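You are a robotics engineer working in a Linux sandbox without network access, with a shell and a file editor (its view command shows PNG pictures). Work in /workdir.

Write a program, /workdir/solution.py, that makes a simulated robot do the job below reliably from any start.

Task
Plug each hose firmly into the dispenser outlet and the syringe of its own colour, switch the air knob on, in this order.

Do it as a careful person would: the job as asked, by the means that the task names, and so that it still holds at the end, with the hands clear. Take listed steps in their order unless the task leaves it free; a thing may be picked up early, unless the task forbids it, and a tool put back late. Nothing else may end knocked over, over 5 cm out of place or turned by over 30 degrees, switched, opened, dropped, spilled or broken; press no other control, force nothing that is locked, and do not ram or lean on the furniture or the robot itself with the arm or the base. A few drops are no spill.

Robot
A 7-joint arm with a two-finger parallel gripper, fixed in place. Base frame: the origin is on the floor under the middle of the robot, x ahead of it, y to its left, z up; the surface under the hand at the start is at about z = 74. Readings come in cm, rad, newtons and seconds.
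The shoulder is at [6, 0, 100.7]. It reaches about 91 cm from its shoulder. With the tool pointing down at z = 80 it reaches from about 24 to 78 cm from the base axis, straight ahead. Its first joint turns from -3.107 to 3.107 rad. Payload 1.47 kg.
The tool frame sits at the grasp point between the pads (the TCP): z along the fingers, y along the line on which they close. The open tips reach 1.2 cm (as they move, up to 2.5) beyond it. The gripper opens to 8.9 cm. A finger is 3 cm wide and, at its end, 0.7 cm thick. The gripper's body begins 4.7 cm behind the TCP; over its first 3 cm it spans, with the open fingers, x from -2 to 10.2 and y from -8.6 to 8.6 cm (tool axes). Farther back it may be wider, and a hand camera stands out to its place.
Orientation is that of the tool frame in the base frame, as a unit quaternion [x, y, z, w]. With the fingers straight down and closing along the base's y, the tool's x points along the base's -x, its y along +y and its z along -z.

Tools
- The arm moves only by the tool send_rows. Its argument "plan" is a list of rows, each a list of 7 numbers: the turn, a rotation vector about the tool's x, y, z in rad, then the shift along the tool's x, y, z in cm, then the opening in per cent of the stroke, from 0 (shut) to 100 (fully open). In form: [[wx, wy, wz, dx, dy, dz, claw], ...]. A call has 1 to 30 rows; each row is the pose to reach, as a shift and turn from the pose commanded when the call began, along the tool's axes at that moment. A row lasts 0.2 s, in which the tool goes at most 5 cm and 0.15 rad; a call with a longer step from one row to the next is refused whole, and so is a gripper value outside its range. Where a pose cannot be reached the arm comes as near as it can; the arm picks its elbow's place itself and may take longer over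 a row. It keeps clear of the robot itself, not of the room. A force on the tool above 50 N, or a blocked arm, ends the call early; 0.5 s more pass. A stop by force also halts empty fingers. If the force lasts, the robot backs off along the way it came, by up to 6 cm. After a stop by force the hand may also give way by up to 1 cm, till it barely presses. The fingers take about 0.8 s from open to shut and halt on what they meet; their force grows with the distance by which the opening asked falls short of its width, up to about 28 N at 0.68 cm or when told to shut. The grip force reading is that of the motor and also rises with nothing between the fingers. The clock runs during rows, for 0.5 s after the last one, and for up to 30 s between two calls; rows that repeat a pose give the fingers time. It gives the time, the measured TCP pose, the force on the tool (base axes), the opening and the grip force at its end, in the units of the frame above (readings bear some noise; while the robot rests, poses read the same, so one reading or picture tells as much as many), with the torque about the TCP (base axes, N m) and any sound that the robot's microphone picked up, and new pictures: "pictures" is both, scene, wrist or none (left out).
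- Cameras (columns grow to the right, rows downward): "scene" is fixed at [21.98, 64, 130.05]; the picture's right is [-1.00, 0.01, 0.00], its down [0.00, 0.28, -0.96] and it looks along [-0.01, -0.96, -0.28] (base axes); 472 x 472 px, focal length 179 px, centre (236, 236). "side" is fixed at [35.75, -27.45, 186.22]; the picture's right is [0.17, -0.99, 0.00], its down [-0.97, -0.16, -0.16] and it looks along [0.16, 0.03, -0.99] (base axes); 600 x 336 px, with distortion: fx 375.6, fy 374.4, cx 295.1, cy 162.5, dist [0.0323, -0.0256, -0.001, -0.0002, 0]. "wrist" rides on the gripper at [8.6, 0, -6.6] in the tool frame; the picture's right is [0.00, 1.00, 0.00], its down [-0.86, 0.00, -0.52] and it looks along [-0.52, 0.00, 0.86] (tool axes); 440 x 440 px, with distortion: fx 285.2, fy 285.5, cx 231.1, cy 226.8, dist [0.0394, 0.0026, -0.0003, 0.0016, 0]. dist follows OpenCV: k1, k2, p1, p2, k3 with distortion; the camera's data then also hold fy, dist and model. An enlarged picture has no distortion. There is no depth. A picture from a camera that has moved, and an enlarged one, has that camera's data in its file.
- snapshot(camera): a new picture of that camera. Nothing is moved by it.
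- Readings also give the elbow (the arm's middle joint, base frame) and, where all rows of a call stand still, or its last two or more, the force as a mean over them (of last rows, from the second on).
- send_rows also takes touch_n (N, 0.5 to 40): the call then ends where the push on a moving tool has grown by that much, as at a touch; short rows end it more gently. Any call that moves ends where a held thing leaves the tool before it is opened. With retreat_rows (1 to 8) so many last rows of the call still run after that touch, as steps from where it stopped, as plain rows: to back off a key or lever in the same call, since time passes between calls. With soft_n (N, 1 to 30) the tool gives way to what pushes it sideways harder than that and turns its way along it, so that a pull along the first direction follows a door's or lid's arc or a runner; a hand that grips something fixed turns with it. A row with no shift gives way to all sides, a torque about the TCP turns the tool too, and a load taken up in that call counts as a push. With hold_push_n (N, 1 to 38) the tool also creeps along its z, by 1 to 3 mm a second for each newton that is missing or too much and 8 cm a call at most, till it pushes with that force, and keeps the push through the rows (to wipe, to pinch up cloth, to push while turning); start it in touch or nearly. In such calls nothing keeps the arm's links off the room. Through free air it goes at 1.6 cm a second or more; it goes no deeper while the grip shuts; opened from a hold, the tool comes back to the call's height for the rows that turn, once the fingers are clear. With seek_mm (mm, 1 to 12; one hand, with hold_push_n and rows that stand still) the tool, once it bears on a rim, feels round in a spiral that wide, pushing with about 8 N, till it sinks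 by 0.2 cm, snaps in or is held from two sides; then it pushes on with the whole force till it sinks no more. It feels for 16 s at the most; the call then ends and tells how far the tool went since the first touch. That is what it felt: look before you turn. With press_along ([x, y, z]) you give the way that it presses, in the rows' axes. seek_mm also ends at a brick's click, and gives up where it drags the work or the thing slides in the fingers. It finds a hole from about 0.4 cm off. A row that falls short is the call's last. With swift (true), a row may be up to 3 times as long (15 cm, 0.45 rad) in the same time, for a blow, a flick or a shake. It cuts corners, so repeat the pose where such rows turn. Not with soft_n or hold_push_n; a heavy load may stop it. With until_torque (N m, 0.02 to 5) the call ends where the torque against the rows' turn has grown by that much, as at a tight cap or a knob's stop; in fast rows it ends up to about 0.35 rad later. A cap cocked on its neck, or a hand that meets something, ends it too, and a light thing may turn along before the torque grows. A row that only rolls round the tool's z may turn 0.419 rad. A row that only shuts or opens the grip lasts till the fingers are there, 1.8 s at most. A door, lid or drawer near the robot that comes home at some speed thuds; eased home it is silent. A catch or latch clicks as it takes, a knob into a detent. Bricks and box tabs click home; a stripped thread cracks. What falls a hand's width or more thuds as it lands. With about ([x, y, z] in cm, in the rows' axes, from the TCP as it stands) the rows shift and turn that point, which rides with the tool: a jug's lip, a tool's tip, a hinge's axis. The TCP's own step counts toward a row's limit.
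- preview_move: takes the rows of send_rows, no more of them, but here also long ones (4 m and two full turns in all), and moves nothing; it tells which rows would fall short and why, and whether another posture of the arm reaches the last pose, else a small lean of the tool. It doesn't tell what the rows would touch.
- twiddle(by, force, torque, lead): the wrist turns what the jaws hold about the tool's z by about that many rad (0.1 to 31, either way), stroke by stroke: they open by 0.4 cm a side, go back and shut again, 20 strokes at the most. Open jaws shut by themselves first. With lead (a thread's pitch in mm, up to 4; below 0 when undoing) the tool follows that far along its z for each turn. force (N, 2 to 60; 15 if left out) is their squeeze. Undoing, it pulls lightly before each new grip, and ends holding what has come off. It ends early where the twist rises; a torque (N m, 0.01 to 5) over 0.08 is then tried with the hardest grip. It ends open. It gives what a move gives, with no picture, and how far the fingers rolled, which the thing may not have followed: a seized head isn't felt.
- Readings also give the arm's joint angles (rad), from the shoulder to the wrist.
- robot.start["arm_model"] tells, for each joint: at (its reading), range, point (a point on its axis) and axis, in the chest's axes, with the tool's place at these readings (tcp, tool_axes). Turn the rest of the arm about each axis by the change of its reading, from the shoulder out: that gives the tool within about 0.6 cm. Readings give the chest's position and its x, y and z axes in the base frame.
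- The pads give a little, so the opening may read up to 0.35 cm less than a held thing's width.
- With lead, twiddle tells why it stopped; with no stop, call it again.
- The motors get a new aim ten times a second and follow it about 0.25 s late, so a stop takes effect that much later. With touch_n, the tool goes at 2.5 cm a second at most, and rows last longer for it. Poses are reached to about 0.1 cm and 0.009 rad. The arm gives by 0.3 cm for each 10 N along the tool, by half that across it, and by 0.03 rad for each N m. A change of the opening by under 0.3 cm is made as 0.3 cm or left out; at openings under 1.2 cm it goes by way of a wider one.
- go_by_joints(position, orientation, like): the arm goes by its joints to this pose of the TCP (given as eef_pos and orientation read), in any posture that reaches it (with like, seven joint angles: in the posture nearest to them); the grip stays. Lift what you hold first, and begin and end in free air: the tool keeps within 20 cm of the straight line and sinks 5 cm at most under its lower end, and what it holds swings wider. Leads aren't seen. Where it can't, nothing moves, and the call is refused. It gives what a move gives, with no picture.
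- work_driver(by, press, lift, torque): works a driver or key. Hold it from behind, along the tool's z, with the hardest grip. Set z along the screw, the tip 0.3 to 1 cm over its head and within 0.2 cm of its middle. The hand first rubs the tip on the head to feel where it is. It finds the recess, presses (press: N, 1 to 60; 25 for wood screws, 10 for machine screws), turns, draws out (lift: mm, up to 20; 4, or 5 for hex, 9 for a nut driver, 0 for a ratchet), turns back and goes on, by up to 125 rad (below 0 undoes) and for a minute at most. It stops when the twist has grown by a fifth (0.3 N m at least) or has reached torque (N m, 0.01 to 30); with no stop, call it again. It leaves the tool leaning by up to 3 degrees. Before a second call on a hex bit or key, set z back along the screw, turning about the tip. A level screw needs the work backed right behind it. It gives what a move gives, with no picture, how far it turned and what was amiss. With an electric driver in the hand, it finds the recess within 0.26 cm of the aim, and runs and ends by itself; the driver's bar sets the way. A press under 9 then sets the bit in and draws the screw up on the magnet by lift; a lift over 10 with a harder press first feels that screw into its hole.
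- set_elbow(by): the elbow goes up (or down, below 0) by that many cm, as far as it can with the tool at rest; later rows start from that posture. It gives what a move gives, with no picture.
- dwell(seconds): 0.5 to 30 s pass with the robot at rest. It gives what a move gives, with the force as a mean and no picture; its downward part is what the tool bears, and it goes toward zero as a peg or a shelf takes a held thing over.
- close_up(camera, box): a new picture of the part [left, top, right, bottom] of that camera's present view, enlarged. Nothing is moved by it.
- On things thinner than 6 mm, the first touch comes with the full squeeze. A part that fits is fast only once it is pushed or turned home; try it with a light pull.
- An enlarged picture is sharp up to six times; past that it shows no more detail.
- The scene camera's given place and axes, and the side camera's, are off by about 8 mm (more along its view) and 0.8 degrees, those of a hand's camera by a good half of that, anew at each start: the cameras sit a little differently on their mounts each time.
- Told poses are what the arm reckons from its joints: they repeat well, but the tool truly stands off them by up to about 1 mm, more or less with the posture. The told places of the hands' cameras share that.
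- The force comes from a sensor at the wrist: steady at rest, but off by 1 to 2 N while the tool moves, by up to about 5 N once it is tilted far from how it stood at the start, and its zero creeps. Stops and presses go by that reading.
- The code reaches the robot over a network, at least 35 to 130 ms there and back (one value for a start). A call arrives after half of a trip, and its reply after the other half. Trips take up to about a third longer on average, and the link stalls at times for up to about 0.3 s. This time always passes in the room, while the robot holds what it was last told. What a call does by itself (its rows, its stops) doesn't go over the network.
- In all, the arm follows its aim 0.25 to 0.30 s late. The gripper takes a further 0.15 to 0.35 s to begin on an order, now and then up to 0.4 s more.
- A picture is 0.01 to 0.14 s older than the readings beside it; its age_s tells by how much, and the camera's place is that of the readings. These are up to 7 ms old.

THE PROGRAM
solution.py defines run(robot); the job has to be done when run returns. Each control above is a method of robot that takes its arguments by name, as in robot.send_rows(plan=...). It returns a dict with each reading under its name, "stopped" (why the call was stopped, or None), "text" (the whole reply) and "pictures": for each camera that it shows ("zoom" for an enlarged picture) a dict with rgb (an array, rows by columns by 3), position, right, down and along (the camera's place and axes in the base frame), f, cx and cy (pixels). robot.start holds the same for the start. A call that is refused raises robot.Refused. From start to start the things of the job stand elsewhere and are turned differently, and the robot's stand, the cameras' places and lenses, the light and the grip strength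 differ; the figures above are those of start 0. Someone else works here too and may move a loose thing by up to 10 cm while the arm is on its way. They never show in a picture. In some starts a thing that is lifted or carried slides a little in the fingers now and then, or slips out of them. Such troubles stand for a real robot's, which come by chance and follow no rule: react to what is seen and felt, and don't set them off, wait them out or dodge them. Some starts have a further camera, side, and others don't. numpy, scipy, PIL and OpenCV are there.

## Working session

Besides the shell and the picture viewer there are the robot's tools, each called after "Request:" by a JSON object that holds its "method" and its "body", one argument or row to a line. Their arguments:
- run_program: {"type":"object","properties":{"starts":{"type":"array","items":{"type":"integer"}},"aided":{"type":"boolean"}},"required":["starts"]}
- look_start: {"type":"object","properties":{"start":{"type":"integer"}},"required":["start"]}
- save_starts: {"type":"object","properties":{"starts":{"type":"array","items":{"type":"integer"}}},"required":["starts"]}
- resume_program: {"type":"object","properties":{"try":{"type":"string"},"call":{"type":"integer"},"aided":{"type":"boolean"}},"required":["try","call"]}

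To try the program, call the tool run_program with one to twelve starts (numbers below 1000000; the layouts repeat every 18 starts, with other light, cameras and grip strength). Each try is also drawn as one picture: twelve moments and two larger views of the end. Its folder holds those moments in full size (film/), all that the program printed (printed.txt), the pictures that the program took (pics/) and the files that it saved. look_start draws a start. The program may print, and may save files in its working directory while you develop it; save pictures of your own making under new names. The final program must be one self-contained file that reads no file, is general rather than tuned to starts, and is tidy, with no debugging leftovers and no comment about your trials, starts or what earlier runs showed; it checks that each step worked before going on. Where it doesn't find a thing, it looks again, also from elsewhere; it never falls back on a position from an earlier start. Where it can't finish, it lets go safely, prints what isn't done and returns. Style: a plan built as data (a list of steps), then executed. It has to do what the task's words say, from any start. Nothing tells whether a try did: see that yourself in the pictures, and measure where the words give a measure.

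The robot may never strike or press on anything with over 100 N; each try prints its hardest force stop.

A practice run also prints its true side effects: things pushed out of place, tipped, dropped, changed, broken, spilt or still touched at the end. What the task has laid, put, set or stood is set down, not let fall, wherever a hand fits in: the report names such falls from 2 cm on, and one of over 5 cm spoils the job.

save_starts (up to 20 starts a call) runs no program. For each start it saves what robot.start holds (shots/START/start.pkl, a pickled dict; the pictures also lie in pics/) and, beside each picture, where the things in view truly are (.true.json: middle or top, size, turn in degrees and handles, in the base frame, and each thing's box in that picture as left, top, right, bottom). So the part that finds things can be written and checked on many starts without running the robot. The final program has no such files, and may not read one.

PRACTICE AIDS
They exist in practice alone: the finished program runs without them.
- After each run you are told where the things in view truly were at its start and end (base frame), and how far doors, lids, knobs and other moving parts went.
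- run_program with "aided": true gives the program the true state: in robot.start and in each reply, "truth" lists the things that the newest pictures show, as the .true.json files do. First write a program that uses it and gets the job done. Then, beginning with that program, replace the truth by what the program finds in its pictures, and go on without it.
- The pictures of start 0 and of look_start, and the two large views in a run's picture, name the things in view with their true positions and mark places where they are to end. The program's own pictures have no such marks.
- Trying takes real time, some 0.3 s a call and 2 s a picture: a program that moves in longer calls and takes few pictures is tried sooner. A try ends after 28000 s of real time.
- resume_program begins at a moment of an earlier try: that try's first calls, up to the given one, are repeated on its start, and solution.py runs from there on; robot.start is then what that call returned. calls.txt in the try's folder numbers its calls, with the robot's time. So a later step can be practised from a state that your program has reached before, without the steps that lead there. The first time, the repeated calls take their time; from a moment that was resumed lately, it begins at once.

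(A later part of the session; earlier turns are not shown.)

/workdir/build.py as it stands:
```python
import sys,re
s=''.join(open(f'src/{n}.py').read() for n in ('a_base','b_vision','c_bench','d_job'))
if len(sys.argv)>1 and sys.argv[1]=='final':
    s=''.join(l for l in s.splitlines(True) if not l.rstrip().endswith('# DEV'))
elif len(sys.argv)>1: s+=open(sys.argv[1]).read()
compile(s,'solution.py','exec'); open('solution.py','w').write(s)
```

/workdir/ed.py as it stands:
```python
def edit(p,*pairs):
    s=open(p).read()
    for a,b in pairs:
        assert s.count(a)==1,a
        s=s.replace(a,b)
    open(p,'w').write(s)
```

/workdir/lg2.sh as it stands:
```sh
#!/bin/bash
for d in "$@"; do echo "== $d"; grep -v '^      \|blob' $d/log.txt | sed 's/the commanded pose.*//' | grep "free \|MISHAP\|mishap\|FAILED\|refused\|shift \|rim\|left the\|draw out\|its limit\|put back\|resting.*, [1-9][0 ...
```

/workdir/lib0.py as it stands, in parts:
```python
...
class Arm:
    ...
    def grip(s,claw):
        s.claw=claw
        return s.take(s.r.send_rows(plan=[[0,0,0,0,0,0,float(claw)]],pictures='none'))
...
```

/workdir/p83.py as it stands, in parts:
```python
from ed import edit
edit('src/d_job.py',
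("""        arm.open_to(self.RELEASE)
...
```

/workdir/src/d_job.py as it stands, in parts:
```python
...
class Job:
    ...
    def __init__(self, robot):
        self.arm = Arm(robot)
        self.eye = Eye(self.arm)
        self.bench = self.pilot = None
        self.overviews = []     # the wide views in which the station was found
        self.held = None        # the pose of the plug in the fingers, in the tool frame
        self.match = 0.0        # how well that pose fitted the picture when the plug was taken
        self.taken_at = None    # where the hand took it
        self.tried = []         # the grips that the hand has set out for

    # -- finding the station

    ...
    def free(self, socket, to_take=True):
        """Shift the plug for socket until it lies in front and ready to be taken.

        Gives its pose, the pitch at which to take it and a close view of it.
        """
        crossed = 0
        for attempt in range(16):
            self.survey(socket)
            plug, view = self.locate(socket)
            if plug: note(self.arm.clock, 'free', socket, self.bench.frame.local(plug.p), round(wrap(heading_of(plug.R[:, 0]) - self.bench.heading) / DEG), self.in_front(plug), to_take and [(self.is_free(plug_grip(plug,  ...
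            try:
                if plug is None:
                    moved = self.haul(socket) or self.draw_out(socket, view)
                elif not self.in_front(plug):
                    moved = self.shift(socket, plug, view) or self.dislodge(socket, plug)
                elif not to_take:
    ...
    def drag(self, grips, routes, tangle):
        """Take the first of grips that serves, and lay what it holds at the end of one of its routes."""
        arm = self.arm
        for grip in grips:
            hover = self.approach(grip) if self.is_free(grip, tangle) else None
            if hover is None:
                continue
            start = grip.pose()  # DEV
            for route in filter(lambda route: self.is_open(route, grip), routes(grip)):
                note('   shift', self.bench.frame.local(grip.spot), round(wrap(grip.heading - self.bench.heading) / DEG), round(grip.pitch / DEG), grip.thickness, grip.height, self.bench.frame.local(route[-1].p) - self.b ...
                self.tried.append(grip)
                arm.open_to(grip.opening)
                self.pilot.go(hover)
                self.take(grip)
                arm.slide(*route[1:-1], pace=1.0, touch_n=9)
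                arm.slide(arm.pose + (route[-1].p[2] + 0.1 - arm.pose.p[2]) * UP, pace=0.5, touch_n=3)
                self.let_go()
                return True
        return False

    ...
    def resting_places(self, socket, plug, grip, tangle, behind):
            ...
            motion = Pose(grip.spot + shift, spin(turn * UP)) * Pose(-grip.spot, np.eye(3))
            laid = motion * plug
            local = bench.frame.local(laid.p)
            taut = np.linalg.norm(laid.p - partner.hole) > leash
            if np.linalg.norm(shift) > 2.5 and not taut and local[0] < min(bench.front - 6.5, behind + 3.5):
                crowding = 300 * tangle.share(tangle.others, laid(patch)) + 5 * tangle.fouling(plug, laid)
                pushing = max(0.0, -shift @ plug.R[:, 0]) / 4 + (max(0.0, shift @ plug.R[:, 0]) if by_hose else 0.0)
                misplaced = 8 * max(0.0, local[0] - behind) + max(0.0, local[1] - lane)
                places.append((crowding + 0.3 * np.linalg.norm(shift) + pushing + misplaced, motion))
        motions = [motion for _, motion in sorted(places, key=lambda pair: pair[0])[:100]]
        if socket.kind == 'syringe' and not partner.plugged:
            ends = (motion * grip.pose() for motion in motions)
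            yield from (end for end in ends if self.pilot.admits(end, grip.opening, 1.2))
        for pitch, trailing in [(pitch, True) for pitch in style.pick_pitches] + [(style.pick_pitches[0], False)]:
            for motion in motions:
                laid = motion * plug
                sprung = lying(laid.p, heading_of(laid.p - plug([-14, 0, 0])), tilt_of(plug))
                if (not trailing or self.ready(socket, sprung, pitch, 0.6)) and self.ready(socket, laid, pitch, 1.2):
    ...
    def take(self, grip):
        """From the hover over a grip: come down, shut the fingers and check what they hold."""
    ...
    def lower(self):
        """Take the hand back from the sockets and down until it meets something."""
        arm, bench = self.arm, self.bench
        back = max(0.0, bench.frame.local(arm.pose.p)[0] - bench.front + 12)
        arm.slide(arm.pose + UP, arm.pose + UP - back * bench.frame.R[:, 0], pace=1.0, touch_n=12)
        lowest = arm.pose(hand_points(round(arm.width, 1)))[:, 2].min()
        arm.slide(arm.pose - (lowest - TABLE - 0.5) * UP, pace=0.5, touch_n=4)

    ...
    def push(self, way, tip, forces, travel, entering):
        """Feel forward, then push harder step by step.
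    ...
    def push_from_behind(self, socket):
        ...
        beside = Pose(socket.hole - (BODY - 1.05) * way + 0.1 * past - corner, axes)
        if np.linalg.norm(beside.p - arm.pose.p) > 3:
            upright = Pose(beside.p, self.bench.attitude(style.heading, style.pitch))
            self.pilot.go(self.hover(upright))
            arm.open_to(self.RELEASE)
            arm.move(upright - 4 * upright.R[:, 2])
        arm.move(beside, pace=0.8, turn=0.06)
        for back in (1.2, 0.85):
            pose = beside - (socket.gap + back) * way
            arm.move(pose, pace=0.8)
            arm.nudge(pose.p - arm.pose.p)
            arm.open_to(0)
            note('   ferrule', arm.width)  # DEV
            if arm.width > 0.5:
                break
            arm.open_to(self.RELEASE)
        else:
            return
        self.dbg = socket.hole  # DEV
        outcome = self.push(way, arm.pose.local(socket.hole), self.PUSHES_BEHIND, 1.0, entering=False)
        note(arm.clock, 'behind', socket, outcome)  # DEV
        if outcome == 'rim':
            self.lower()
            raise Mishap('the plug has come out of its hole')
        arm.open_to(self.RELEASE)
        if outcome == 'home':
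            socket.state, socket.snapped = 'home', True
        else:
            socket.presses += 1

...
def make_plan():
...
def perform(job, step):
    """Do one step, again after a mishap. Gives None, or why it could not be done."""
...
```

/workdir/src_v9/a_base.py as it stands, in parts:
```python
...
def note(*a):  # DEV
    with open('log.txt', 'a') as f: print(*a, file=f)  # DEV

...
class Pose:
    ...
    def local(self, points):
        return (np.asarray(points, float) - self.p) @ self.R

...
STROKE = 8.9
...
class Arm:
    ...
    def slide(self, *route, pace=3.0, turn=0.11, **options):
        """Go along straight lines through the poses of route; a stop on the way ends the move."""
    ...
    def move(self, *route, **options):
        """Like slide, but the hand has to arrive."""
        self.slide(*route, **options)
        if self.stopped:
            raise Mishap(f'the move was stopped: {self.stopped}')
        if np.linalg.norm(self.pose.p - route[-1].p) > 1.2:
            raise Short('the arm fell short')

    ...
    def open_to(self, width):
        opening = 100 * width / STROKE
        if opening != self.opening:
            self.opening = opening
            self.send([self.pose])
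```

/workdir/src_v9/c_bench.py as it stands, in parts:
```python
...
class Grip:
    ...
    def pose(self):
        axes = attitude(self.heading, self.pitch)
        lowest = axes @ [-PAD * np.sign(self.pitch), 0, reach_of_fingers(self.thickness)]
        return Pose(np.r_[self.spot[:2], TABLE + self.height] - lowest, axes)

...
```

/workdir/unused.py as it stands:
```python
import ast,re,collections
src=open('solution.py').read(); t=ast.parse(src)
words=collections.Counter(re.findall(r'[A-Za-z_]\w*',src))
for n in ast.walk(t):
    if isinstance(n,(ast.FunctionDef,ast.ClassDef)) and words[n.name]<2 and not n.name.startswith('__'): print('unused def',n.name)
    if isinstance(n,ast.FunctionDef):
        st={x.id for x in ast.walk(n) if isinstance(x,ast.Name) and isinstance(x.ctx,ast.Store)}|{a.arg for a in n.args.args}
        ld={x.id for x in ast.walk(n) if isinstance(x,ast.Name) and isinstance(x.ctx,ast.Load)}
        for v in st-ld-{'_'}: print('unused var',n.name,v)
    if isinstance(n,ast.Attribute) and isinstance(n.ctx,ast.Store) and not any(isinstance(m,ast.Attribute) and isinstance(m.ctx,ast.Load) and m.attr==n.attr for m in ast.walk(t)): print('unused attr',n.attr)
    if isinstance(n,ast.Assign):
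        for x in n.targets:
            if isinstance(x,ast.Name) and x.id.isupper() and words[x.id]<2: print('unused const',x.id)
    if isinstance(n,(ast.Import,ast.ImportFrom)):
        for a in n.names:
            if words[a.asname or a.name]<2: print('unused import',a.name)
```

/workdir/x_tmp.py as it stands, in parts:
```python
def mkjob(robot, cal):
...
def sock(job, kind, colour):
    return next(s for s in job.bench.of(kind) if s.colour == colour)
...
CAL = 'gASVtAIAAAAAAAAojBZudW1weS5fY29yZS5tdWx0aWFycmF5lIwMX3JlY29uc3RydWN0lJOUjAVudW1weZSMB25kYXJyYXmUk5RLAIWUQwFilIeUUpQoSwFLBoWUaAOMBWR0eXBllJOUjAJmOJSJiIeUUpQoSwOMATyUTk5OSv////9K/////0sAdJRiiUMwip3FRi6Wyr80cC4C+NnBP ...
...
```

View /workdir/m.png

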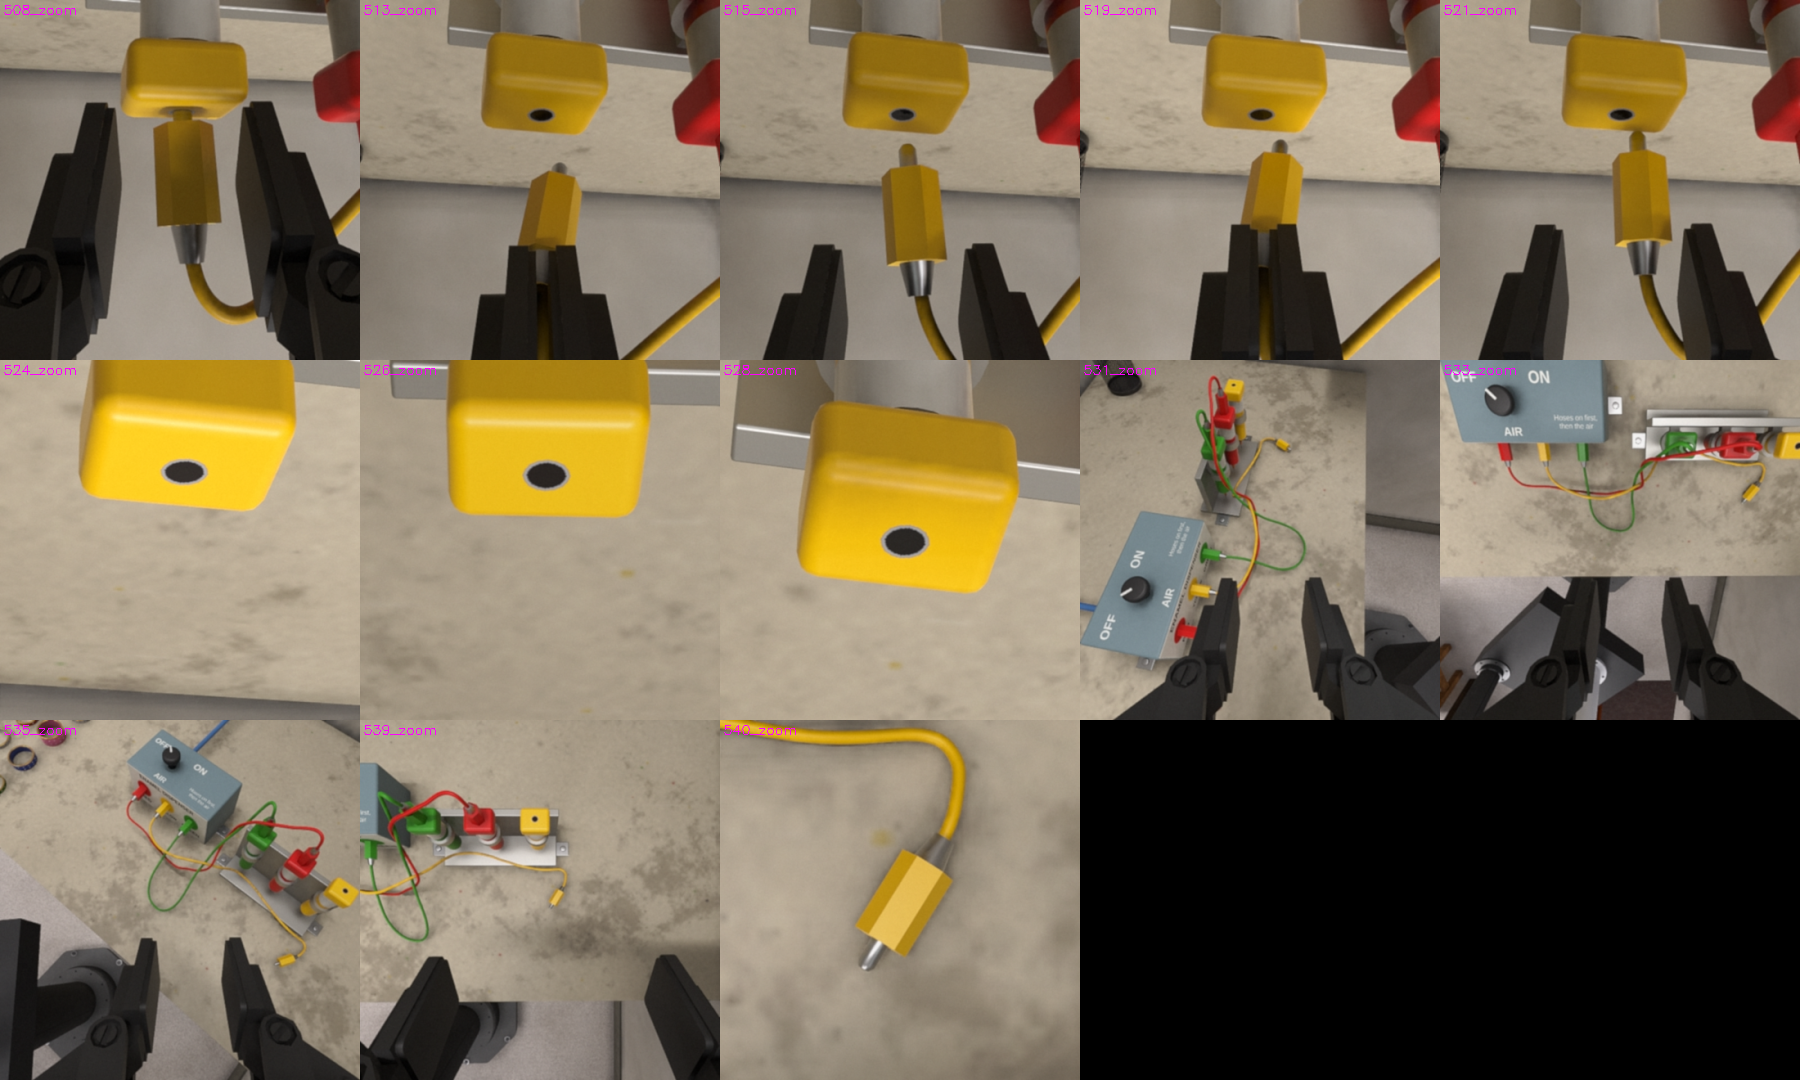

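```bash
cd /workdir && for f in $(grep -l 'ferrule 0.0' runs/0{36,42,43,45,48,54,55}_*/log.txt); do echo $f; grep -v 'blob\|^      ' $f | grep -B3 -A4 'ferrule 0.0' | cut -c1-120; done; cat > p84.py <<'EOF'
from ed import edit
edit('src/d_job.py',
("""            pose = beside - (socket.gap + back) * way
            arm.move(pose, pace=0.8)
""","""            pose = beside - (socket.gap + back) * way
            arm.open_to(self.RELEASE)
            arm.move(pose, pace=0.8)
"""),
("""            if arm.width > 0.5:
                break
            arm.open_to(self.RELEASE)
        else:
            return
        self.dbg = socket.hole  # DEV
        outcome = self.push(way, arm.pose.local(socket.hole), self.PUSHES_BEHIND, 1.0, entering=False)
        note(arm.clock, 'behind', socket, outcome)  # DEV
        if outcome == 'rim':
            self.lower()
""","""            if arm.width > 0.5:
                self.dbg = socket.hole  # DEV
                outcome = self.push(way, arm.pose.local(socket.hole), self.PUSHES_BEHIND, 1.0, entering=False)
                break
        else:
            outcome = 'rim'
        note(arm.clock, 'behind', socket, outcome)  # DEV
        if outcome == 'rim':
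            if arm.width > 0.2:
                self.lower()
"""),
("""        self.tried = []         # the grips that the hand has set out for
""","""        self.tried = []         # the grips that the hand has set out for
        self.left_at = []       # where it has left things while it frees one plug
"""),
("""        crossed = 0
        for attempt in range(16):
""","""        crossed, self.left_at = 0, []
        for attempt in range(16):
"""),
("""                self.take(grip)
                arm.slide(*route[1:-1], pace=1.0, touch_n=9)
""","""                self.take(grip)
                self.left_at.append(grip.spot + route[-1].p - route[0].p)
                arm.slide(*route[1:-1], pace=1.0, touch_n=9)
"""),
("""                places.append((crowding + 0.3 * np.linalg.norm(shift) + pushing + misplaced, motion))
""","""                stale = sum(max(0.0, 5 - np.linalg.norm(grip.spot + shift - place)) for place in self.left_at[:-1])
                places.append((crowding + 0.3 * np.linalg.norm(shift) + pushing + misplaced + stale, motion))
"""),
)
EOF
python p84.py; cat > e1.py <<'EOF'
def run(robot):
    job = mkjob(robot, CAL); b = job.bench; arm = job.arm; arm.opening = 100 * job.RELEASE / STROKE
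    for s in b.sockets: s.state = 'home'; s.snapped = True
    s = sock(job, 'syringe', 'yellow'); s.state = 'started'; s.snapped = False; s.gap = 0.6
    for step in make_plan()[10:]:
        print(step.aim, perform(job, step), arm.clock)
EOF
python mkx.py runs/048_start139/cal.pkl e1.py
```

```text
runs/036_start105/log.txt
   carry 0 [array([-16.39,   0.76,  79.5 ]), array([-16.53,   3.36,  83.66]), array([-10.53,   3.36,  80.66])]
   inspect [-0.02  0.01 -0.  ] [ 0.01 -0.04  0.04] 0.981 1.73 tip [-0.02  0.02  0.  ]
368.9 insert red outlet (0, 0) stiff
   ferrule 0.0
   ferrule 0.0
   gap red outlet [-2.14  0.3  -0.08] 0.89
   gap red outlet [-2.42 -0.14 -0.09] 0.98
   gap red outlet [-2.5   0.76 -0.23] 0.82
418.5 MISHAP the arm fell short
```

Request:
{"method": "resume_program", "body": {
  "try": "056_start139",
  "call": 452
}}

```text
start 139: the program ran to its end; ended at 1013 s after 127 calls; force stops 1, the hardest at 56 N; side effects: none; picture: runs/058_start139/film.png
truly, at the start (base frame, cm): yellow hose middle [49.8, 14.4, 74.4]; yellow hose plug middle [29.0, 26.5, 74.7], turned 59.0 degrees; yellow hose plug middle [70.5, 2.0, 74.7], turned -125.0 degrees; green hose middle [38.1, 29.6, 74.5]; green hose plug middle [24.8, 49.5, 74.7], turned 35.0 degrees; green hose plug middle [52.0, 9.8, 74.7], turned -149.0 degrees; red hose middle [46.3, 20.5, 74.3]; red hose plug middle [31.8, 39.9, 74.7], turned 37.0 degrees; red hose plug middle [60.6, 1.0, 74.7], turned -144.0 degrees; air knob middle [46.5, 44.9, 84.2], turned to 0.0 degrees (shut 0.0, open 90.0)
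truly, at the end (base frame, cm): yellow hose middle [52.0, 25.3, 83.0]; yellow hose plug middle [44.0, 39.0, 78.5], turned -44.0 degrees; yellow hose plug middle [67.1, 17.6, 89.8], turned 114.0 degrees; green hose middle [48.5, 26.1, 81.0]; green hose plug middle [48.1, 34.9, 78.5], turned -43.0 degrees; green hose plug middle [58.0, 26.9, 89.7], turned 86.0 degrees; red hose middle [49.5, 29.0, 82.6]; red hose plug middle [39.9, 43.1, 78.5], turned -44.0 degrees; red hose plug middle [62.6, 22.3, 89.7], turned 57.0 degrees; air knob middle [46.5, 44.9, 84.2], turned to 90.0 degrees (shut 0.0, open 90.0)
truly, parts that move: air knob turns from 0 (shut) to 90 (open) degrees: 0 at the start, 0 to 90 on the way, 90 at the end
plug the third syringe None 954.0
check all plugs None 978.8
switch the air on None 1009.9
take the hand clear None 1013.2
```

```bash
cd /workdir; python build.py; grep -v 'blob' runs/058_start139/log.txt | sed 's/np.True_/T/g; s/np.False_/F/g; s/np.float64//g; s/; the commanded.*//' | cut -c1-150 | head -80; grep -h 'passed its limit' runs/*/log.txt | sed 's/.*limit at \([0-9]*\) N.*/\1/' | sort -n | uniq -c
```

```text
   ferrule 1.51
785.0 behind yellow syringe rim
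   ! 799.0 stopped in row 5: the force on the tool changed by as much as was asked
799.0 MISHAP the plug has come out of its hole
   gap yellow syringe [ 1.42  0.06 -0.04] 0.0
   no view -150 -38 20
   gap yellow syringe [ 1.09  0.03 -0.04] 0.0
   via hub
828.6 free yellow syringe [-13.55 -35.15  74.74] 161 True [(True, False), (True, False), (True, False)]
   resting 0.984 [((0.984), 0)]
   shift [-13.57 -35.13  74.75] 161 -15 1.732 0.1 [-13.78   6.56   0.  ] 7
   via hub
   down [-0.04  0.03 -0.05] [-0.5 -0.4  0.2]
   width 1.48
878.1 free yellow syringe [-26.16 -28.5   74.72] 160 True [(True, False), (True, True), (True, True)]
   resting 0.979 [((0.979), 0)]
   via hub
   relook [ 0.09  0.04 -0.04] 0.9994614122291983 [] [48.67  6.64 74.71] -245.1452885825312
   resting 0.983 [((0.983), 0)]
   down [ 0.02  0.02 -0.04] [-0.9  0.3  0.7]
   width 1.48
   inspect [-0.21  0.    0.  ] [-0.   -0.01  0.  ] 0.978 1.48 tip [-0.21  0.    0.  ]
   carry [array([-24.56, -29.03,  79.5 ]), array([-13.36, -34.2 ,  94.63]), array([ -7.36, -34.2 ,  94.63])]
   inspect [ 0.   -0.01  0.  ] [-0.   -0.01  0.  ] 0.987 1.48 tip [ 0.   -0.01  0.  ]
      touch [0.86 0.47 3.34] [ 0.11  0.03 -0.15]
      5 [ 1.   -0.38  4.4 ] [ 0.12  0.04 -0.18] 1.48
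      10 [ 0.75 -0.44  8.8 ] [ 0.13  0.04 -0.29] 1.48
      14 [-0.23 -0.13 12.94] [ 0.13  0.04 -0.35] 1.48
      18 [ 1.44 -0.16 16.21] [ 0.14  0.03 -0.49] 1.48
      22 [-1.35  0.22 22.07] [ 0.12  0.02 -0.53] 1.48
      25 [ 0.89  0.15 24.2 ] [ 0.13  0.03 -0.56] 1.48
      28 [ 0.79 -0.21 27.29] [ 0.13  0.04 -0.6 ] 1.48
   ! 944.1 stopped in row 3: the force on the tool passed its limit at 56 N (the readings are from after the stop)
      31 [-3.28  0.29 30.82] [ 0.14  0.02 -0.92] 1.48
      33 [1.57 1.91 4.96] [ 0.13  0.03 -0.92] 1.48
      4 [ 1.98 -1.48  3.16] [ 0.14  0.03 -0.91] 1.48
      0 [-0.6  -1.09 -0.1 ] [ 0.15  0.03 -0.89] 1.48
      -4 [-2.56  0.79 -4.63] [ 0.15  0.02 -0.89] 1.48
      0 [ 1.85  0.79 -1.85] [ 0.15  0.02 -0.9 ] 1.48
950.2 insert yellow syringe (0, 0) home
   gap red syringe [0.1  0.05 0.07] 0.99
   gap yellow syringe [0.01 0.04 0.  ] 0.99
   gap green syringe [0.09 0.03 0.06] 0.99
   gap red outlet [ 0.04 -0.05  0.  ] 1.0
   gap yellow outlet [ 0.02 -0.02 -0.01] 1.0
   gap green outlet [-0.04  0.04 -0.01] 1.0
   knob width 3.16 [-3.78 -1.22  2.59] 89.55405467215031
   turned [0.27, -0.04, 0.33] [-1.3 -5.1  3.8] None
   left 0.48074265335392247
     16 50
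      2 51
      1 52
      1 53
      2 55
      1 56
      2 60
      1 65
      4 66
      2 67
      3 70
      2 74
```

```bash
cd /workdir && for f in $(grep -l 'passed its limit' runs/*/log.txt); do grep -v blob $f | grep -A1 'passed its limit' | grep -v MISHAP | sed 's/ (the readings.*//; s/stopped in row.*limit//' | grep -v '^--' | paste - - | cut -c1-100 | sed "s|^|${f:5:13} |"; done
```

```text
020_start2/lo    ! 497.3 the force on the tool passed its limit at 60 N	   ! 500.2  at 66 N
020_start2/lo 506.9 free red syringe [ -9.61 -20.28  74.73] 17 True False False	   ! 752.1 the force on the tool p
020_start2/lo 753.8 FAILED plug the second syringe no plug is in the red syringe: the move was stopped: the force 
033_start46/l    ! 443.4  at 50 N	   ferrule 0.33
033_start46/l    ! 483.9  at 51 N	      rocked [-5.8   0.93  5.47] [-0.08  0.01 -0.4 ] 0.93
033_start46/l    ! 486.9  at 53 N	      rocked [-4.7   1.13  5.07] [ 0.02  0.03 -0.38] 0.93
033_start51/l    ! 443.5  at 50 N	   carry 0 [array([ -6.86, -21.17,  91.21]), array([-12.86, -21.17,  91.21]), ar
035_start37/l    ! 186.0  at 51 N	      44 [-46.99   3.5   14.67] [0.79 0.07 0.47] 0.76
040_start105/    ! 744.0  at 52 N	      rocked [-4.8  -1.08  3.72] [0.34 0.05 0.36] 0.76
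042_start66/l    ! 510.0  at 65 N	   width 0.0
042_start66/l    ! 612.6  at 50 N	      31 [-2.39 -0.29 30.53] [-0.33  0.05 -0.51] 0.59
042_start73/l    ! 1034.6  at 50 N	      rocked [-1.41 -1.92 -0.65] [0.21 0.06 0.18] 0.6
042_start73/l    ! 1165.8  at 50 N	      rocked [-4.91 -1.46  2.82] [0.17 0.07 0.17] 0.6
043_start91/l    ! 538.4  at 50 N	      28 [ 0.44 -0.28 24.52] [-0.14 -0.   -1.05] 1.67
045_start97/l    ! 407.2  at 67 N	   mishap Mishap('the move was stopped:  at 67 N
045_start97/l 416.9 free green syringe [-10.3  -52.34  74.79] -90 True [(True, False), (True, False), (True, True)
045_start97/l    mishap Mishap('the move was stopped:  at 55 N	434.4 free green syringe [-10.33 -52.36  74.8 ] -90
045_start97/l    ! 442.6  at 74 N	   mishap Mishap('the move was stopped:  at 74 N
045_start97/l 451.8 free green syringe [-10.31 -52.36  74.79] -90 True [(True, False), (True, False), (True, True)
045_start97/l    mishap Mishap('the move was stopped:  at 66 N	469.3 free green syringe [-10.31 -52.33  74.8 ] -90
048_start24/l    ! 646.2  at 50 N	663.3 free yellow syringe [-16.71 -49.91  74.79] -68 True [(True, True), (True, 
048_start24/l    ! 671.1  at 50 N	688.6 free yellow syringe [-16.7  -49.91  74.79] -68 True [(np.False_, True), (T
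054_start145/    ! 693.6  at 50 N	      31 [-4.2  -1.26 29.22] [ 0.06 -0.04 -1.09] 1.47
054_start145/    ! 763.1  at 50 N	      28 [-0.69  0.48 25.76] [-0.08 -0.07 -1.05] 1.68
054_start88/l    ! 415.1  at 50 N	      28 [ 0.42 -0.85 24.82] [-0.04  0.03 -0.95] 1.68
055_start98/l    ! 426.6  at 50 N	      28 [-7.84  0.1  31.32] [-0.07  0.02 -0.96] 1.72
058_start139/    ! 944.1  at 56 N	      31 [-3.28  0.29 30.82] [ 0.14  0.02 -0.92] 1.48
```

```bash
cd /workdir && rm -rf src_v9 && cp -r src src_v9 && python build.py final && python unused.py; awk 'length>120' solution.py; grep -c 'DEV\|note(\|pickle\|imwrite\|dbg\|truth' solution.py; cp solution.py final_a.py; md5sum solution.py; sed -n '/def push_from_behind/,/def withdraw/p' solution.py; ls runs | sed 's/.*start//' | sort -nu | tr '\n' ' '
```

```text
0
262273b433827b846a1853b9ff602d9b  solution.py
    def push_from_behind(self, socket):
        """Take the ferrule of a plug that is part way in, and push on the plug's shoulder."""
        arm, style, way = self.arm, STYLES[socket.kind], self.bench.way_in(socket)
        axes = self.bench.attitude(style.heading, style.shoulder_pitch)
        corner = axes @ [PAD, 0, reach_of_fingers(0.8)]
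        past = unit(axes[:, 2] - (axes[:, 2] @ way) * way)
        beside = Pose(socket.hole - (BODY - 1.05) * way + 0.1 * past - corner, axes)
        if np.linalg.norm(beside.p - arm.pose.p) > 3:
            upright = Pose(beside.p, self.bench.attitude(style.heading, style.pitch))
            self.pilot.go(self.hover(upright))
            arm.open_to(self.RELEASE)
            arm.move(upright - 4 * upright.R[:, 2])
        arm.move(beside, pace=0.8, turn=0.06)
        for back in (1.2, 0.85):
            pose = beside - (socket.gap + back) * way
            arm.open_to(self.RELEASE)
            arm.move(pose, pace=0.8)
            arm.nudge(pose.p - arm.pose.p)
            arm.open_to(0)
            if arm.width > 0.5:
                outcome = self.push(way, arm.pose.local(socket.hole), self.PUSHES_BEHIND, 1.0, entering=False)
                break
        else:
            outcome = 'rim'
        if outcome == 'rim':
            if arm.width > 0.2:
                self.lower()
            raise Mishap('the plug has come out of its hole')
        arm.open_to(self.RELEASE)
        if outcome == 'home':
            socket.state, socket.snapped = 'home', True
        else:
            socket.presses += 1

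    def withdraw(self, socket):
0 1 2 3 4 6 7 8 10 11 15 17 18 19 20 21 22 23 24 25 26 27 28 29 30 31 32 33 34 35 36 37 38 39 40 41 42 43 44 45 46 47 48 49 50 51 52 53 54 55 56 57 58 59 60 61 62 63 64 65 66 67 68 69 70 71 72 73 74 75 76 77 78 79 80 81 82 83 84 85 86 87 88 89 90 91 92 93 94 95 97 98 100 101 102 103 104 105 106 107 109 110 115 120 121 123 127 128 138 139 141 145 157 159 163 175 177 195 
```

Request:
{"method": "run_program", "body": {
  "starts": [108,181,146,111,112,113,114,133,116,117,118,119]
}}

```text
start 108: the program ran to its end; ended at 636 s after 388 calls; force stops 0; side effects: none; picture: runs/059_start108/film.png
truly, at the start (base frame, cm): yellow hose middle [44.5, -17.7, 74.3]; yellow hose plug middle [45.4, 6.5, 74.7], turned -2.0 degrees; yellow hose plug middle [43.7, -41.9, 74.7], turned 178.0 degrees; green hose middle [57.1, -34.7, 74.3]; green hose plug middle [53.9, -10.6, 74.7], turned 8.0 degrees; green hose plug middle [60.4, -58.6, 74.7], turned -172.0 degrees; red hose middle [51.7, -13.8, 74.3]; red hose plug middle [50.0, 10.3, 74.7], turned 4.0 degrees; red hose plug middle [53.3, -38.0, 74.7], turned -176.0 degrees; air knob middle [69.6, -11.1, 84.2], turned to 0.0 degrees (shut 0.0, open 90.0)
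truly, at the end (base frame, cm): yellow hose middle [59.8, -30.0, 83.8]; yellow hose plug middle [63.7, -13.5, 78.5], turned -89.0 degrees; yellow hose plug middle [65.0, -44.9, 89.7], turned 42.0 degrees; green hose middle [59.1, -27.6, 82.0]; green hose plug middle [63.7, -19.3, 78.5], turned -88.0 degrees; green hose plug middle [65.0, -32.0, 89.7], turned 42.0 degrees; red hose middle [59.9, -23.4, 83.2]; red hose plug middle [63.7, -7.7, 78.5], turned -89.0 degrees; red hose plug middle [65.1, -38.5, 89.8], turned 39.0 degrees; air knob middle [69.6, -11.1, 84.2], turned to 90.0 degrees (shut 0.0, open 90.0)
truly, parts that move: air knob turns from 0 (shut) to 90 (open) degrees: 0 at the start, 0 to 90 on the way, 90 at the end

start 181: the program ran to its end; ended at 754 s after 428 calls; force stops 0; side effects: none; picture: runs/059_start181/film.png
truly, at the start (base frame, cm): yellow hose middle [32.6, 34.3, 74.3]; yellow hose plug middle [15.9, 51.9, 74.7], turned 44.0 degrees; yellow hose plug middle [49.3, 16.8, 74.7], turned -136.0 degrees; green hose middle [34.9, 26.3, 74.3]; green hose plug middle [18.2, 43.9, 74.7], turned 43.0 degrees; green hose plug middle [51.5, 8.8, 74.7], turned -137.0 degrees; red hose middle [47.2, 34.7, 74.6]; red hose plug middle [30.3, 52.3, 74.7], turned 50.0 degrees; red hose plug middle [67.2, 20.9, 74.7], turned -130.0 degrees; air knob middle [39.4, 52.0, 84.2], turned to 0.0 degrees (shut 0.0, open 90.0)
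truly, at the end (base frame, cm): yellow hose middle [45.7, 32.3, 83.5]; yellow hose plug middle [36.9, 46.1, 78.5], turned -43.0 degrees; yellow hose plug middle [60.1, 24.7, 89.7], turned 86.0 degrees; green hose middle [42.5, 32.8, 81.1]; green hose plug middle [41.0, 42.0, 78.4], turned -41.0 degrees; green hose plug middle [50.9, 33.9, 89.7], turned 85.0 degrees; red hose middle [41.0, 35.9, 82.5]; red hose plug middle [32.8, 50.2, 78.5], turned -45.0 degrees; red hose plug middle [55.5, 29.4, 89.7], turned 56.0 degrees; air knob middle [39.4, 52.0, 84.2], turned to 90.0 degrees (shut 0.0, open 90.0)
truly, parts that move: air knob turns from 0 (shut) to 90 (open) degrees: 0 at the start, 0 to 90 on the way, 90 at the end

start 146: the program ran to its end; ended at 745 s after 395 calls; force stops 0; side effects: none; picture: runs/059_start146/film.png
truly, at the start (base frame, cm): yellow hose middle [36.8, 18.2, 74.3]; yellow hose plug middle [18.4, 33.9, 74.7], turned 50.0 degrees; yellow hose plug middle [55.2, 2.5, 74.7], turned -130.0 degrees; green hose middle [50.4, 21.4, 74.4]; green hose plug middle [37.7, 41.8, 74.7], turned 31.0 degrees; green hose plug middle [63.4, 1.1, 74.7], turned -151.0 degrees; red hose middle [39.7, 26.6, 74.4]; red hose plug middle [20.2, 39.4, 74.7], turned 56.0 degrees; red hose plug middle [59.5, 14.4, 74.7], turned -117.0 degrees; air knob middle [46.5, 44.9, 84.2], turned to 0.0 degrees (shut 0.0, open 90.0)
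truly, at the end (base frame, cm): yellow hose middle [52.3, 25.7, 85.2]; yellow hose plug middle [44.0, 39.0, 78.5], turned -44.0 degrees; yellow hose plug middle [67.1, 17.7, 89.7], turned 86.0 degrees; green hose middle [47.8, 25.6, 81.7]; green hose plug middle [48.1, 34.9, 78.5], turned -43.0 degrees; green hose plug middle [58.0, 26.9, 89.7], turned 86.0 degrees; red hose middle [38.3, 28.6, 76.9]; red hose plug middle [39.9, 43.1, 78.5], turned 134.0 degrees; red hose plug middle [53.1, 25.2, 75.5], turned 3.0 degrees; air knob middle [46.5, 44.9, 84.2], turned to 0.0 degrees (shut 0.0, open 90.0)
truly, parts that move: air knob turns from 0 (shut) to 90 (open) degrees: 0 at the start, 0 to 0 on the way, 0 at the end
Not done:
  plug the second syringe (the red hose cannot be reached)
  check all plugs (the red hose cannot be reached)
  switch the air on (the air stays off, for no plug is home in the red syringe)

start 111: the program ran to its end; ended at 630 s after 385 calls; force stops 0; side effects: none; picture: runs/059_start111/film.png
truly, at the start (base frame, cm): yellow hose middle [44.1, -33.0, 74.3]; yellow hose plug middle [41.5, -8.9, 74.7], turned 6.0 degrees; yellow hose plug middle [46.7, -57.1, 74.7], turned -174.0 degrees; green hose middle [50.7, -18.9, 74.3]; green hose plug middle [54.5, 4.9, 74.7], turned -10.0 degrees; green hose plug middle [46.3, -42.7, 74.7], turned 165.0 degrees; red hose middle [56.5, -29.8, 74.3]; red hose plug middle [57.7, -5.6, 74.7], turned -3.0 degrees; red hose plug middle [55.3, -54.0, 74.7], turned 177.0 degrees; air knob middle [69.6, -11.1, 84.2], turned to 0.0 degrees (shut 0.0, open 90.0); green bangle middle [47.0, 20.4, 74.4], turned 143.0 degrees; yellow bangle middle [47.0, 29.2, 74.4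], turned 112.0 degrees; wide blue bangle middle [55.7, 20.4, 74.7], turned 124.0 degrees; white bangle middle [55.7, 29.2, 74.4], turned 113.0 degrees
truly, at the end (base frame, cm): yellow hose middle [59.0, -29.4, 83.6]; yellow hose plug middle [63.7, -13.5, 78.5], turned -89.0 degrees; yellow hose plug middle [65.0, -45.0, 89.7], turned 68.0 degrees; green hose middle [57.8, -26.6, 81.3]; green hose plug middle [63.7, -19.3, 78.5], turned -90.0 degrees; green hose plug middle [65.0, -32.0, 89.7], turned 45.0 degrees; red hose middle [60.5, -24.4, 83.4]; red hose plug middle [63.7, -7.7, 78.5], turned -90.0 degrees; red hose plug middle [65.0, -38.5, 89.7], turned 47.0 degrees; air knob middle [69.6, -11.1, 84.2], turned to 90.0 degrees (shut 0.0, open 90.0)
truly, parts that move: air knob turns from 0 (shut) to 90 (open) degrees: 0 at the start, 0 to 90 on the way, 90 at the end

start 112: the program ran to its end; ended at 643 s after 377 calls; force stops 1, the hardest at 50 N; side effects: none; picture: runs/059_start112/film.png
truly, at the start (base frame, cm): yellow hose middle [41.4, 20.2, 74.3]; yellow hose plug middle [21.9, 34.6, 74.7], turned 54.0 degrees; yellow hose plug middle [60.9, 5.9, 74.7], turned -126.0 degrees; green hose middle [58.1, 14.2, 74.4]; green hose plug middle [38.4, 28.1, 74.7], turned 49.0 degrees; green hose plug middle [78.2, 0.9, 74.7], turned -126.0 degrees; red hose middle [54.5, 16.4, 74.4]; red hose plug middle [39.1, 34.4, 74.7], turned 43.0 degrees; red hose plug middle [70.8, -1.2, 74.7], turned -138.0 degrees; air knob middle [50.0, 41.4, 84.2], turned to 0.0 degrees (shut 0.0, open 90.0)
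truly, at the end (base frame, cm): yellow hose middle [55.4, 21.2, 83.7]; yellow hose plug middle [47.5, 35.5, 78.5], turned 141.0 degrees; yellow hose plug middle [70.7, 14.1, 89.7], turned 113.0 degrees; green hose middle [53.7, 22.2, 82.3]; green hose plug middle [51.6, 31.4, 78.5], turned -43.0 degrees; green hose plug middle [61.5, 23.4, 89.7], turned 87.0 degrees; red hose middle [52.1, 26.1, 83.5]; red hose plug middle [43.4, 39.6, 78.5], turned -44.0 degrees; red hose plug middle [66.1, 18.7, 89.7], turned 85.0 degrees; air knob middle [50.0, 41.4, 84.2], turned to 90.0 degrees (shut 0.0, open 90.0)
truly, parts that move: air knob turns from 0 (shut) to 90 (open) degrees: 0 at the start, 0 to 90 on the way, 90 at the end

start 113: the program ran to its end; ended at 586 s after 348 calls; force stops 0; side effects: none; picture: runs/059_start113/film.png
truly, at the start (base frame, cm): yellow hose middle [55.0, 7.3, 74.3]; yellow hose plug middle [36.8, 23.2, 74.7], turned 52.0 degrees; yellow hose plug middle [74.9, -6.8, 74.7], turned -128.0 degrees; green hose middle [62.3, 9.8, 74.4]; green hose plug middle [42.3, 23.7, 74.7], turned 49.0 degrees; green hose plug middle [82.5, -3.6, 74.7], turned -124.0 degrees; red hose middle [47.9, 25.4, 74.3]; red hose plug middle [34.2, 45.1, 74.7], turned 33.0 degrees; red hose plug middle [60.8, 5.6, 74.7], turned -142.0 degrees; air knob middle [53.5, 37.8, 84.2], turned to 0.0 degrees (shut 0.0, open 90.0)
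truly, at the end (base frame, cm): yellow hose middle [59.4, 17.6, 83.5]; yellow hose plug middle [51.1, 32.0, 78.5], turned -43.0 degrees; yellow hose plug middle [74.2, 10.6, 89.7], turned 85.0 degrees; green hose middle [56.7, 18.6, 81.2]; green hose plug middle [55.2, 27.9, 78.5], turned -45.0 degrees; green hose plug middle [65.0, 19.8, 89.7], turned 99.0 degrees; red hose middle [55.2, 22.1, 83.1]; red hose plug middle [47.0, 36.1, 78.5], turned -45.0 degrees; red hose plug middle [69.6, 15.2, 89.7], turned 86.0 degrees; air knob middle [53.5, 37.8, 84.2], turned to 90.0 degrees (shut 0.0, open 90.0)
truly, parts that move: air knob turns from 0 (shut) to 90 (open) degrees: 0 at the start, 0 to 90 on the way, 90 at the end

start 114: the program ran to its end; ended at 685 s after 406 calls; force stops 0; side effects: none; picture: runs/059_start114/film.png
truly, at the start (base frame, cm): yellow hose middle [57.6, 11.4, 74.4]; yellow hose plug middle [38.5, 26.0, 74.8], turned 49.0 degrees; yellow hose plug middle [76.8, -3.1, 74.7], turned -128.0 degrees; green hose middle [50.5, 19.5, 74.4]; green hose plug middle [32.9, 35.7, 74.7], turned 47.0 degrees; green hose plug middle [68.5, 4.0, 74.7], turned -125.0 degrees; red hose middle [62.7, 21.6, 74.3]; red hose plug middle [43.9, 36.7, 74.7], turned 54.0 degrees; red hose plug middle [83.2, 8.3, 74.7], turned -126.0 degrees; air knob middle [53.5, 44.9, 84.2], turned to 0.0 degrees (shut 0.0, open 90.0)
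truly, at the end (base frame, cm): yellow hose middle [59.6, 25.2, 84.1]; yellow hose plug middle [51.1, 39.0, 78.5], turned -45.0 degrees; yellow hose plug middle [74.2, 17.7, 89.7], turned 85.0 degrees; green hose middle [55.9, 25.5, 81.3]; green hose plug middle [55.2, 34.9, 78.5], turned -44.0 degrees; green hose plug middle [65.0, 26.8, 89.7], turned 97.0 degrees; red hose middle [55.4, 29.1, 82.6]; red hose plug middle [47.0, 43.1, 78.5], turned -44.0 degrees; red hose plug middle [69.6, 22.2, 89.7], turned 100.0 degrees; air knob middle [53.5, 44.9, 84.2], turned to 90.0 degrees (shut 0.0, open 90.0)
truly, parts that move: air knob turns from 0 (shut) to 90 (open) degrees: 0 at the start, 0 to 90 on the way, 90 at the end

start 133: the program ran to its end; ended at 750 s after 424 calls; force stops 0; side effects: none; picture: runs/059_start133/film.png
truly, at the start (base frame, cm): yellow hose middle [24.3, 40.9, 74.3]; yellow hose plug middle [0.1, 41.2, 74.7], turned 89.0 degrees; yellow hose plug middle [48.5, 40.7, 74.7], turned -91.0 degrees; green hose middle [35.9, 56.2, 74.3]; green hose plug middle [11.7, 55.5, 74.7], turned 95.0 degrees; green hose plug middle [59.9, 60.2, 74.7], turned -84.0 degrees; red hose middle [29.3, 60.1, 74.8]; red hose plug middle [4.2, 57.3, 74.7], turned 100.0 degrees; red hose plug middle [51.9, 65.8, 74.7], turned -79.0 degrees; air knob middle [11.1, 64.6, 84.2], turned to 0.0 degrees (shut 0.0, open 90.0); green bangle middle [-20.4, 42.0, 74.4], turned -127.0 degrees; wide blue bangle middle [-20.4, 50.7, 74.7], turned -146.0 degrees; wide pink bangle middle [-20.4, 59.4, 75.0], turned -163.0 degrees; yellow bangle middle [-29.2, 42.0, 74.4], turned -158.0 degrees; white bangle middle [-29.2, 50.7, 74.4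], turned -157.0 degrees
truly, at the end (base frame, cm): yellow hose middle [29.4, 54.5, 83.5]; yellow hose plug middle [13.5, 58.7, 78.5], turned 1.0 degrees; yellow hose plug middle [45.0, 60.0, 89.7], turned 140.0 degrees; green hose middle [28.8, 53.2, 81.2]; green hose plug middle [19.3, 58.7, 78.5], turned 1.0 degrees; green hose plug middle [32.0, 59.9, 89.7], turned 132.0 degrees; red hose middle [22.7, 53.9, 82.1]; red hose plug middle [7.7, 58.7, 78.5], turned 1.0 degrees; red hose plug middle [38.5, 60.0, 89.7], turned 101.0 degrees; air knob middle [11.1, 64.6, 84.2], turned to 90.0 degrees (shut 0.0, open 90.0)
truly, parts that move: air knob turns from 0 (shut) to 90 (open) degrees: 0 at the start, 0 to 90 on the way, 90 at the end

start 116: the program ran to its end; ended at 656 s after 391 calls; force stops 0; side effects: none; picture: runs/059_start116/film.png
truly, at the start (base frame, cm): yellow hose middle [56.6, 10.7, 74.3]; yellow hose plug middle [44.8, 31.7, 74.7], turned 33.0 degrees; yellow hose plug middle [70.9, -9.1, 74.7], turned -147.0 degrees; green hose middle [47.3, 12.1, 74.3]; green hose plug middle [30.4, 29.4, 74.7], turned 44.0 degrees; green hose plug middle [64.3, -5.1, 74.7], turned -136.0 degrees; red hose middle [47.2, 24.1, 74.3]; red hose plug middle [31.3, 42.4, 74.7], turned 41.0 degrees; red hose plug middle [63.1, 5.9, 74.7], turned -139.0 degrees; air knob middle [53.5, 37.8, 84.2], turned to 0.0 degrees (shut 0.0, open 90.0)
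truly, at the end (base frame, cm): yellow hose middle [59.8, 17.8, 83.0]; yellow hose plug middle [51.1, 32.0, 78.5], turned -44.0 degrees; yellow hose plug middle [74.3, 10.6, 89.8], turned 86.0 degrees; green hose middle [56.1, 18.0, 82.8]; green hose plug middle [55.2, 27.9, 78.5], turned -44.0 degrees; green hose plug middle [65.0, 19.8, 89.7], turned 88.0 degrees; red hose middle [55.8, 22.7, 83.3]; red hose plug middle [47.0, 36.1, 78.5], turned -44.0 degrees; red hose plug middle [69.6, 15.2, 89.7], turned 86.0 degrees; air knob middle [53.5, 37.8, 84.2], turned to 90.0 degrees (shut 0.0, open 90.0)
truly, parts that move: air knob turns from 0 (shut) to 90 (open) degrees: 0 at the start, 0 to 90 on the way, 90 at the end

start 117: the program ran to its end; ended at 650 s after 403 calls; force stops 0; side effects: none; picture: runs/059_start117/film.png
truly, at the start (base frame, cm): yellow hose middle [38.5, 25.7, 74.4]; yellow hose plug middle [22.2, 43.6, 74.7], turned 40.0 degrees; yellow hose plug middle [55.3, 8.4, 74.7], turned -135.0 degrees; green hose middle [47.8, 20.2, 74.4]; green hose plug middle [31.7, 38.0, 74.7], turned 43.0 degrees; green hose plug middle [63.9, 2.2, 74.7], turned -141.0 degrees; red hose middle [54.9, 29.0, 74.3]; red hose plug middle [42.2, 49.6, 74.7], turned 32.0 degrees; red hose plug middle [67.6, 8.4, 74.7], turned -148.0 degrees; air knob middle [53.5, 44.9, 84.2], turned to 0.0 degrees (shut 0.0, open 90.0)
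truly, at the end (base frame, cm): yellow hose middle [60.5, 24.8, 84.0]; yellow hose plug middle [51.1, 39.0, 78.5], turned 73.0 degrees; yellow hose plug middle [74.2, 17.7, 89.7], turned 88.0 degrees; green hose middle [55.4, 25.1, 81.3]; green hose plug middle [55.2, 34.9, 78.5], turned -45.0 degrees; green hose plug middle [65.1, 26.9, 89.7], turned 117.0 degrees; red hose middle [56.2, 28.9, 83.6]; red hose plug middle [47.0, 43.1, 78.5], turned -45.0 degrees; red hose plug middle [69.6, 22.3, 89.7], turned 91.0 degrees; air knob middle [53.5, 44.9, 84.2], turned to 90.0 degrees (shut 0.0, open 90.0)
truly, parts that move: air knob turns from 0 (shut) to 90 (open) degrees: 0 at the start, 0 to 90 on the way, 90 at the end

start 118: the program ran to its end; ended at 554 s after 342 calls; force stops 0; side effects: none; picture: runs/059_start118/film.png
truly, at the start (base frame, cm): yellow hose middle [28.4, -13.4, 74.3]; yellow hose plug middle [28.1, 10.8, 74.8], turned -9.0 degrees; yellow hose plug middle [29.9, -37.6, 74.7], turned -178.0 degrees; green hose middle [31.1, 1.2, 74.3]; green hose plug middle [28.6, 25.3, 74.7], turned 2.0 degrees; green hose plug middle [34.0, -22.7, 74.7], turned -174.0 degrees; red hose middle [36.6, -0.1, 74.3]; red hose plug middle [33.9, 23.9, 74.7], turned 6.0 degrees; red hose plug middle [39.2, -24.2, 74.7], turned -174.0 degrees; air knob middle [54.6, 8.9, 84.2], turned to 0.0 degrees (shut 0.0, open 90.0)
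truly, at the end (base frame, cm): yellow hose middle [44.8, -9.5, 83.5]; yellow hose plug middle [48.7, 6.5, 78.5], turned -89.0 degrees; yellow hose plug middle [50.0, -25.0, 89.7], turned 41.0 degrees; green hose middle [43.1, -6.6, 81.5]; green hose plug middle [48.7, 0.7, 78.5], turned -90.0 degrees; green hose plug middle [50.0, -12.0, 89.7], turned 10.0 degrees; red hose middle [45.5, -3.4, 83.4]; red hose plug middle [48.7, 12.3, 78.5], turned -89.0 degrees; red hose plug middle [50.0, -18.5, 89.8], turned 41.0 degrees; air knob middle [54.6, 8.9, 84.2], turned to 90.0 degrees (shut 0.0, open 90.0)
truly, parts that move: air knob turns from 0 (shut) to 90 (open) degrees: 0 at the start, 0 to 90 on the way, 90 at the end

start 119: the program ran to its end; ended at 648 s after 388 calls; force stops 0; side effects: none; picture: runs/059_start119/film.png
truly, at the start (base frame, cm): yellow hose middle [29.5, 18.3, 74.3]; yellow hose plug middle [11.5, 34.5, 74.7], turned 48.0 degrees; yellow hose plug middle [47.6, 2.1, 74.7], turned -132.0 degrees; green hose middle [44.7, 19.7, 74.3]; green hose plug middle [30.8, 39.5, 74.7], turned 35.0 degrees; green hose plug middle [58.7, -0.1, 74.7], turned -145.0 degrees; red hose middle [43.2, 22.8, 74.4]; red hose plug middle [25.4, 39.1, 74.7], turned 49.0 degrees; red hose plug middle [61.5, 6.8, 74.7], turned -133.0 degrees; air knob middle [42.9, 41.4, 84.2], turned to 0.0 degrees (shut 0.0, open 90.0)
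truly, at the end (base frame, cm): yellow hose middle [49.4, 21.1, 83.9]; yellow hose plug middle [40.5, 35.5, 78.5], turned -44.0 degrees; yellow hose plug middle [63.6, 14.2, 89.7], turned 87.0 degrees; green hose middle [46.8, 22.5, 80.5]; green hose plug middle [44.6, 31.4, 78.5], turned -44.0 degrees; green hose plug middle [54.4, 23.3, 89.7], turned 85.0 degrees; red hose middle [44.9, 26.0, 83.4]; red hose plug middle [36.4, 39.6, 78.5], turned -44.0 degrees; red hose plug middle [59.0, 18.7, 89.7], turned 85.0 degrees; air knob middle [42.9, 41.4, 84.2], turned to 90.0 degrees (shut 0.0, open 90.0)
truly, parts that move: air knob turns from 0 (shut) to 90 (open) degrees: 0 at the start, 0 to 90 on the way, 90 at the end
```

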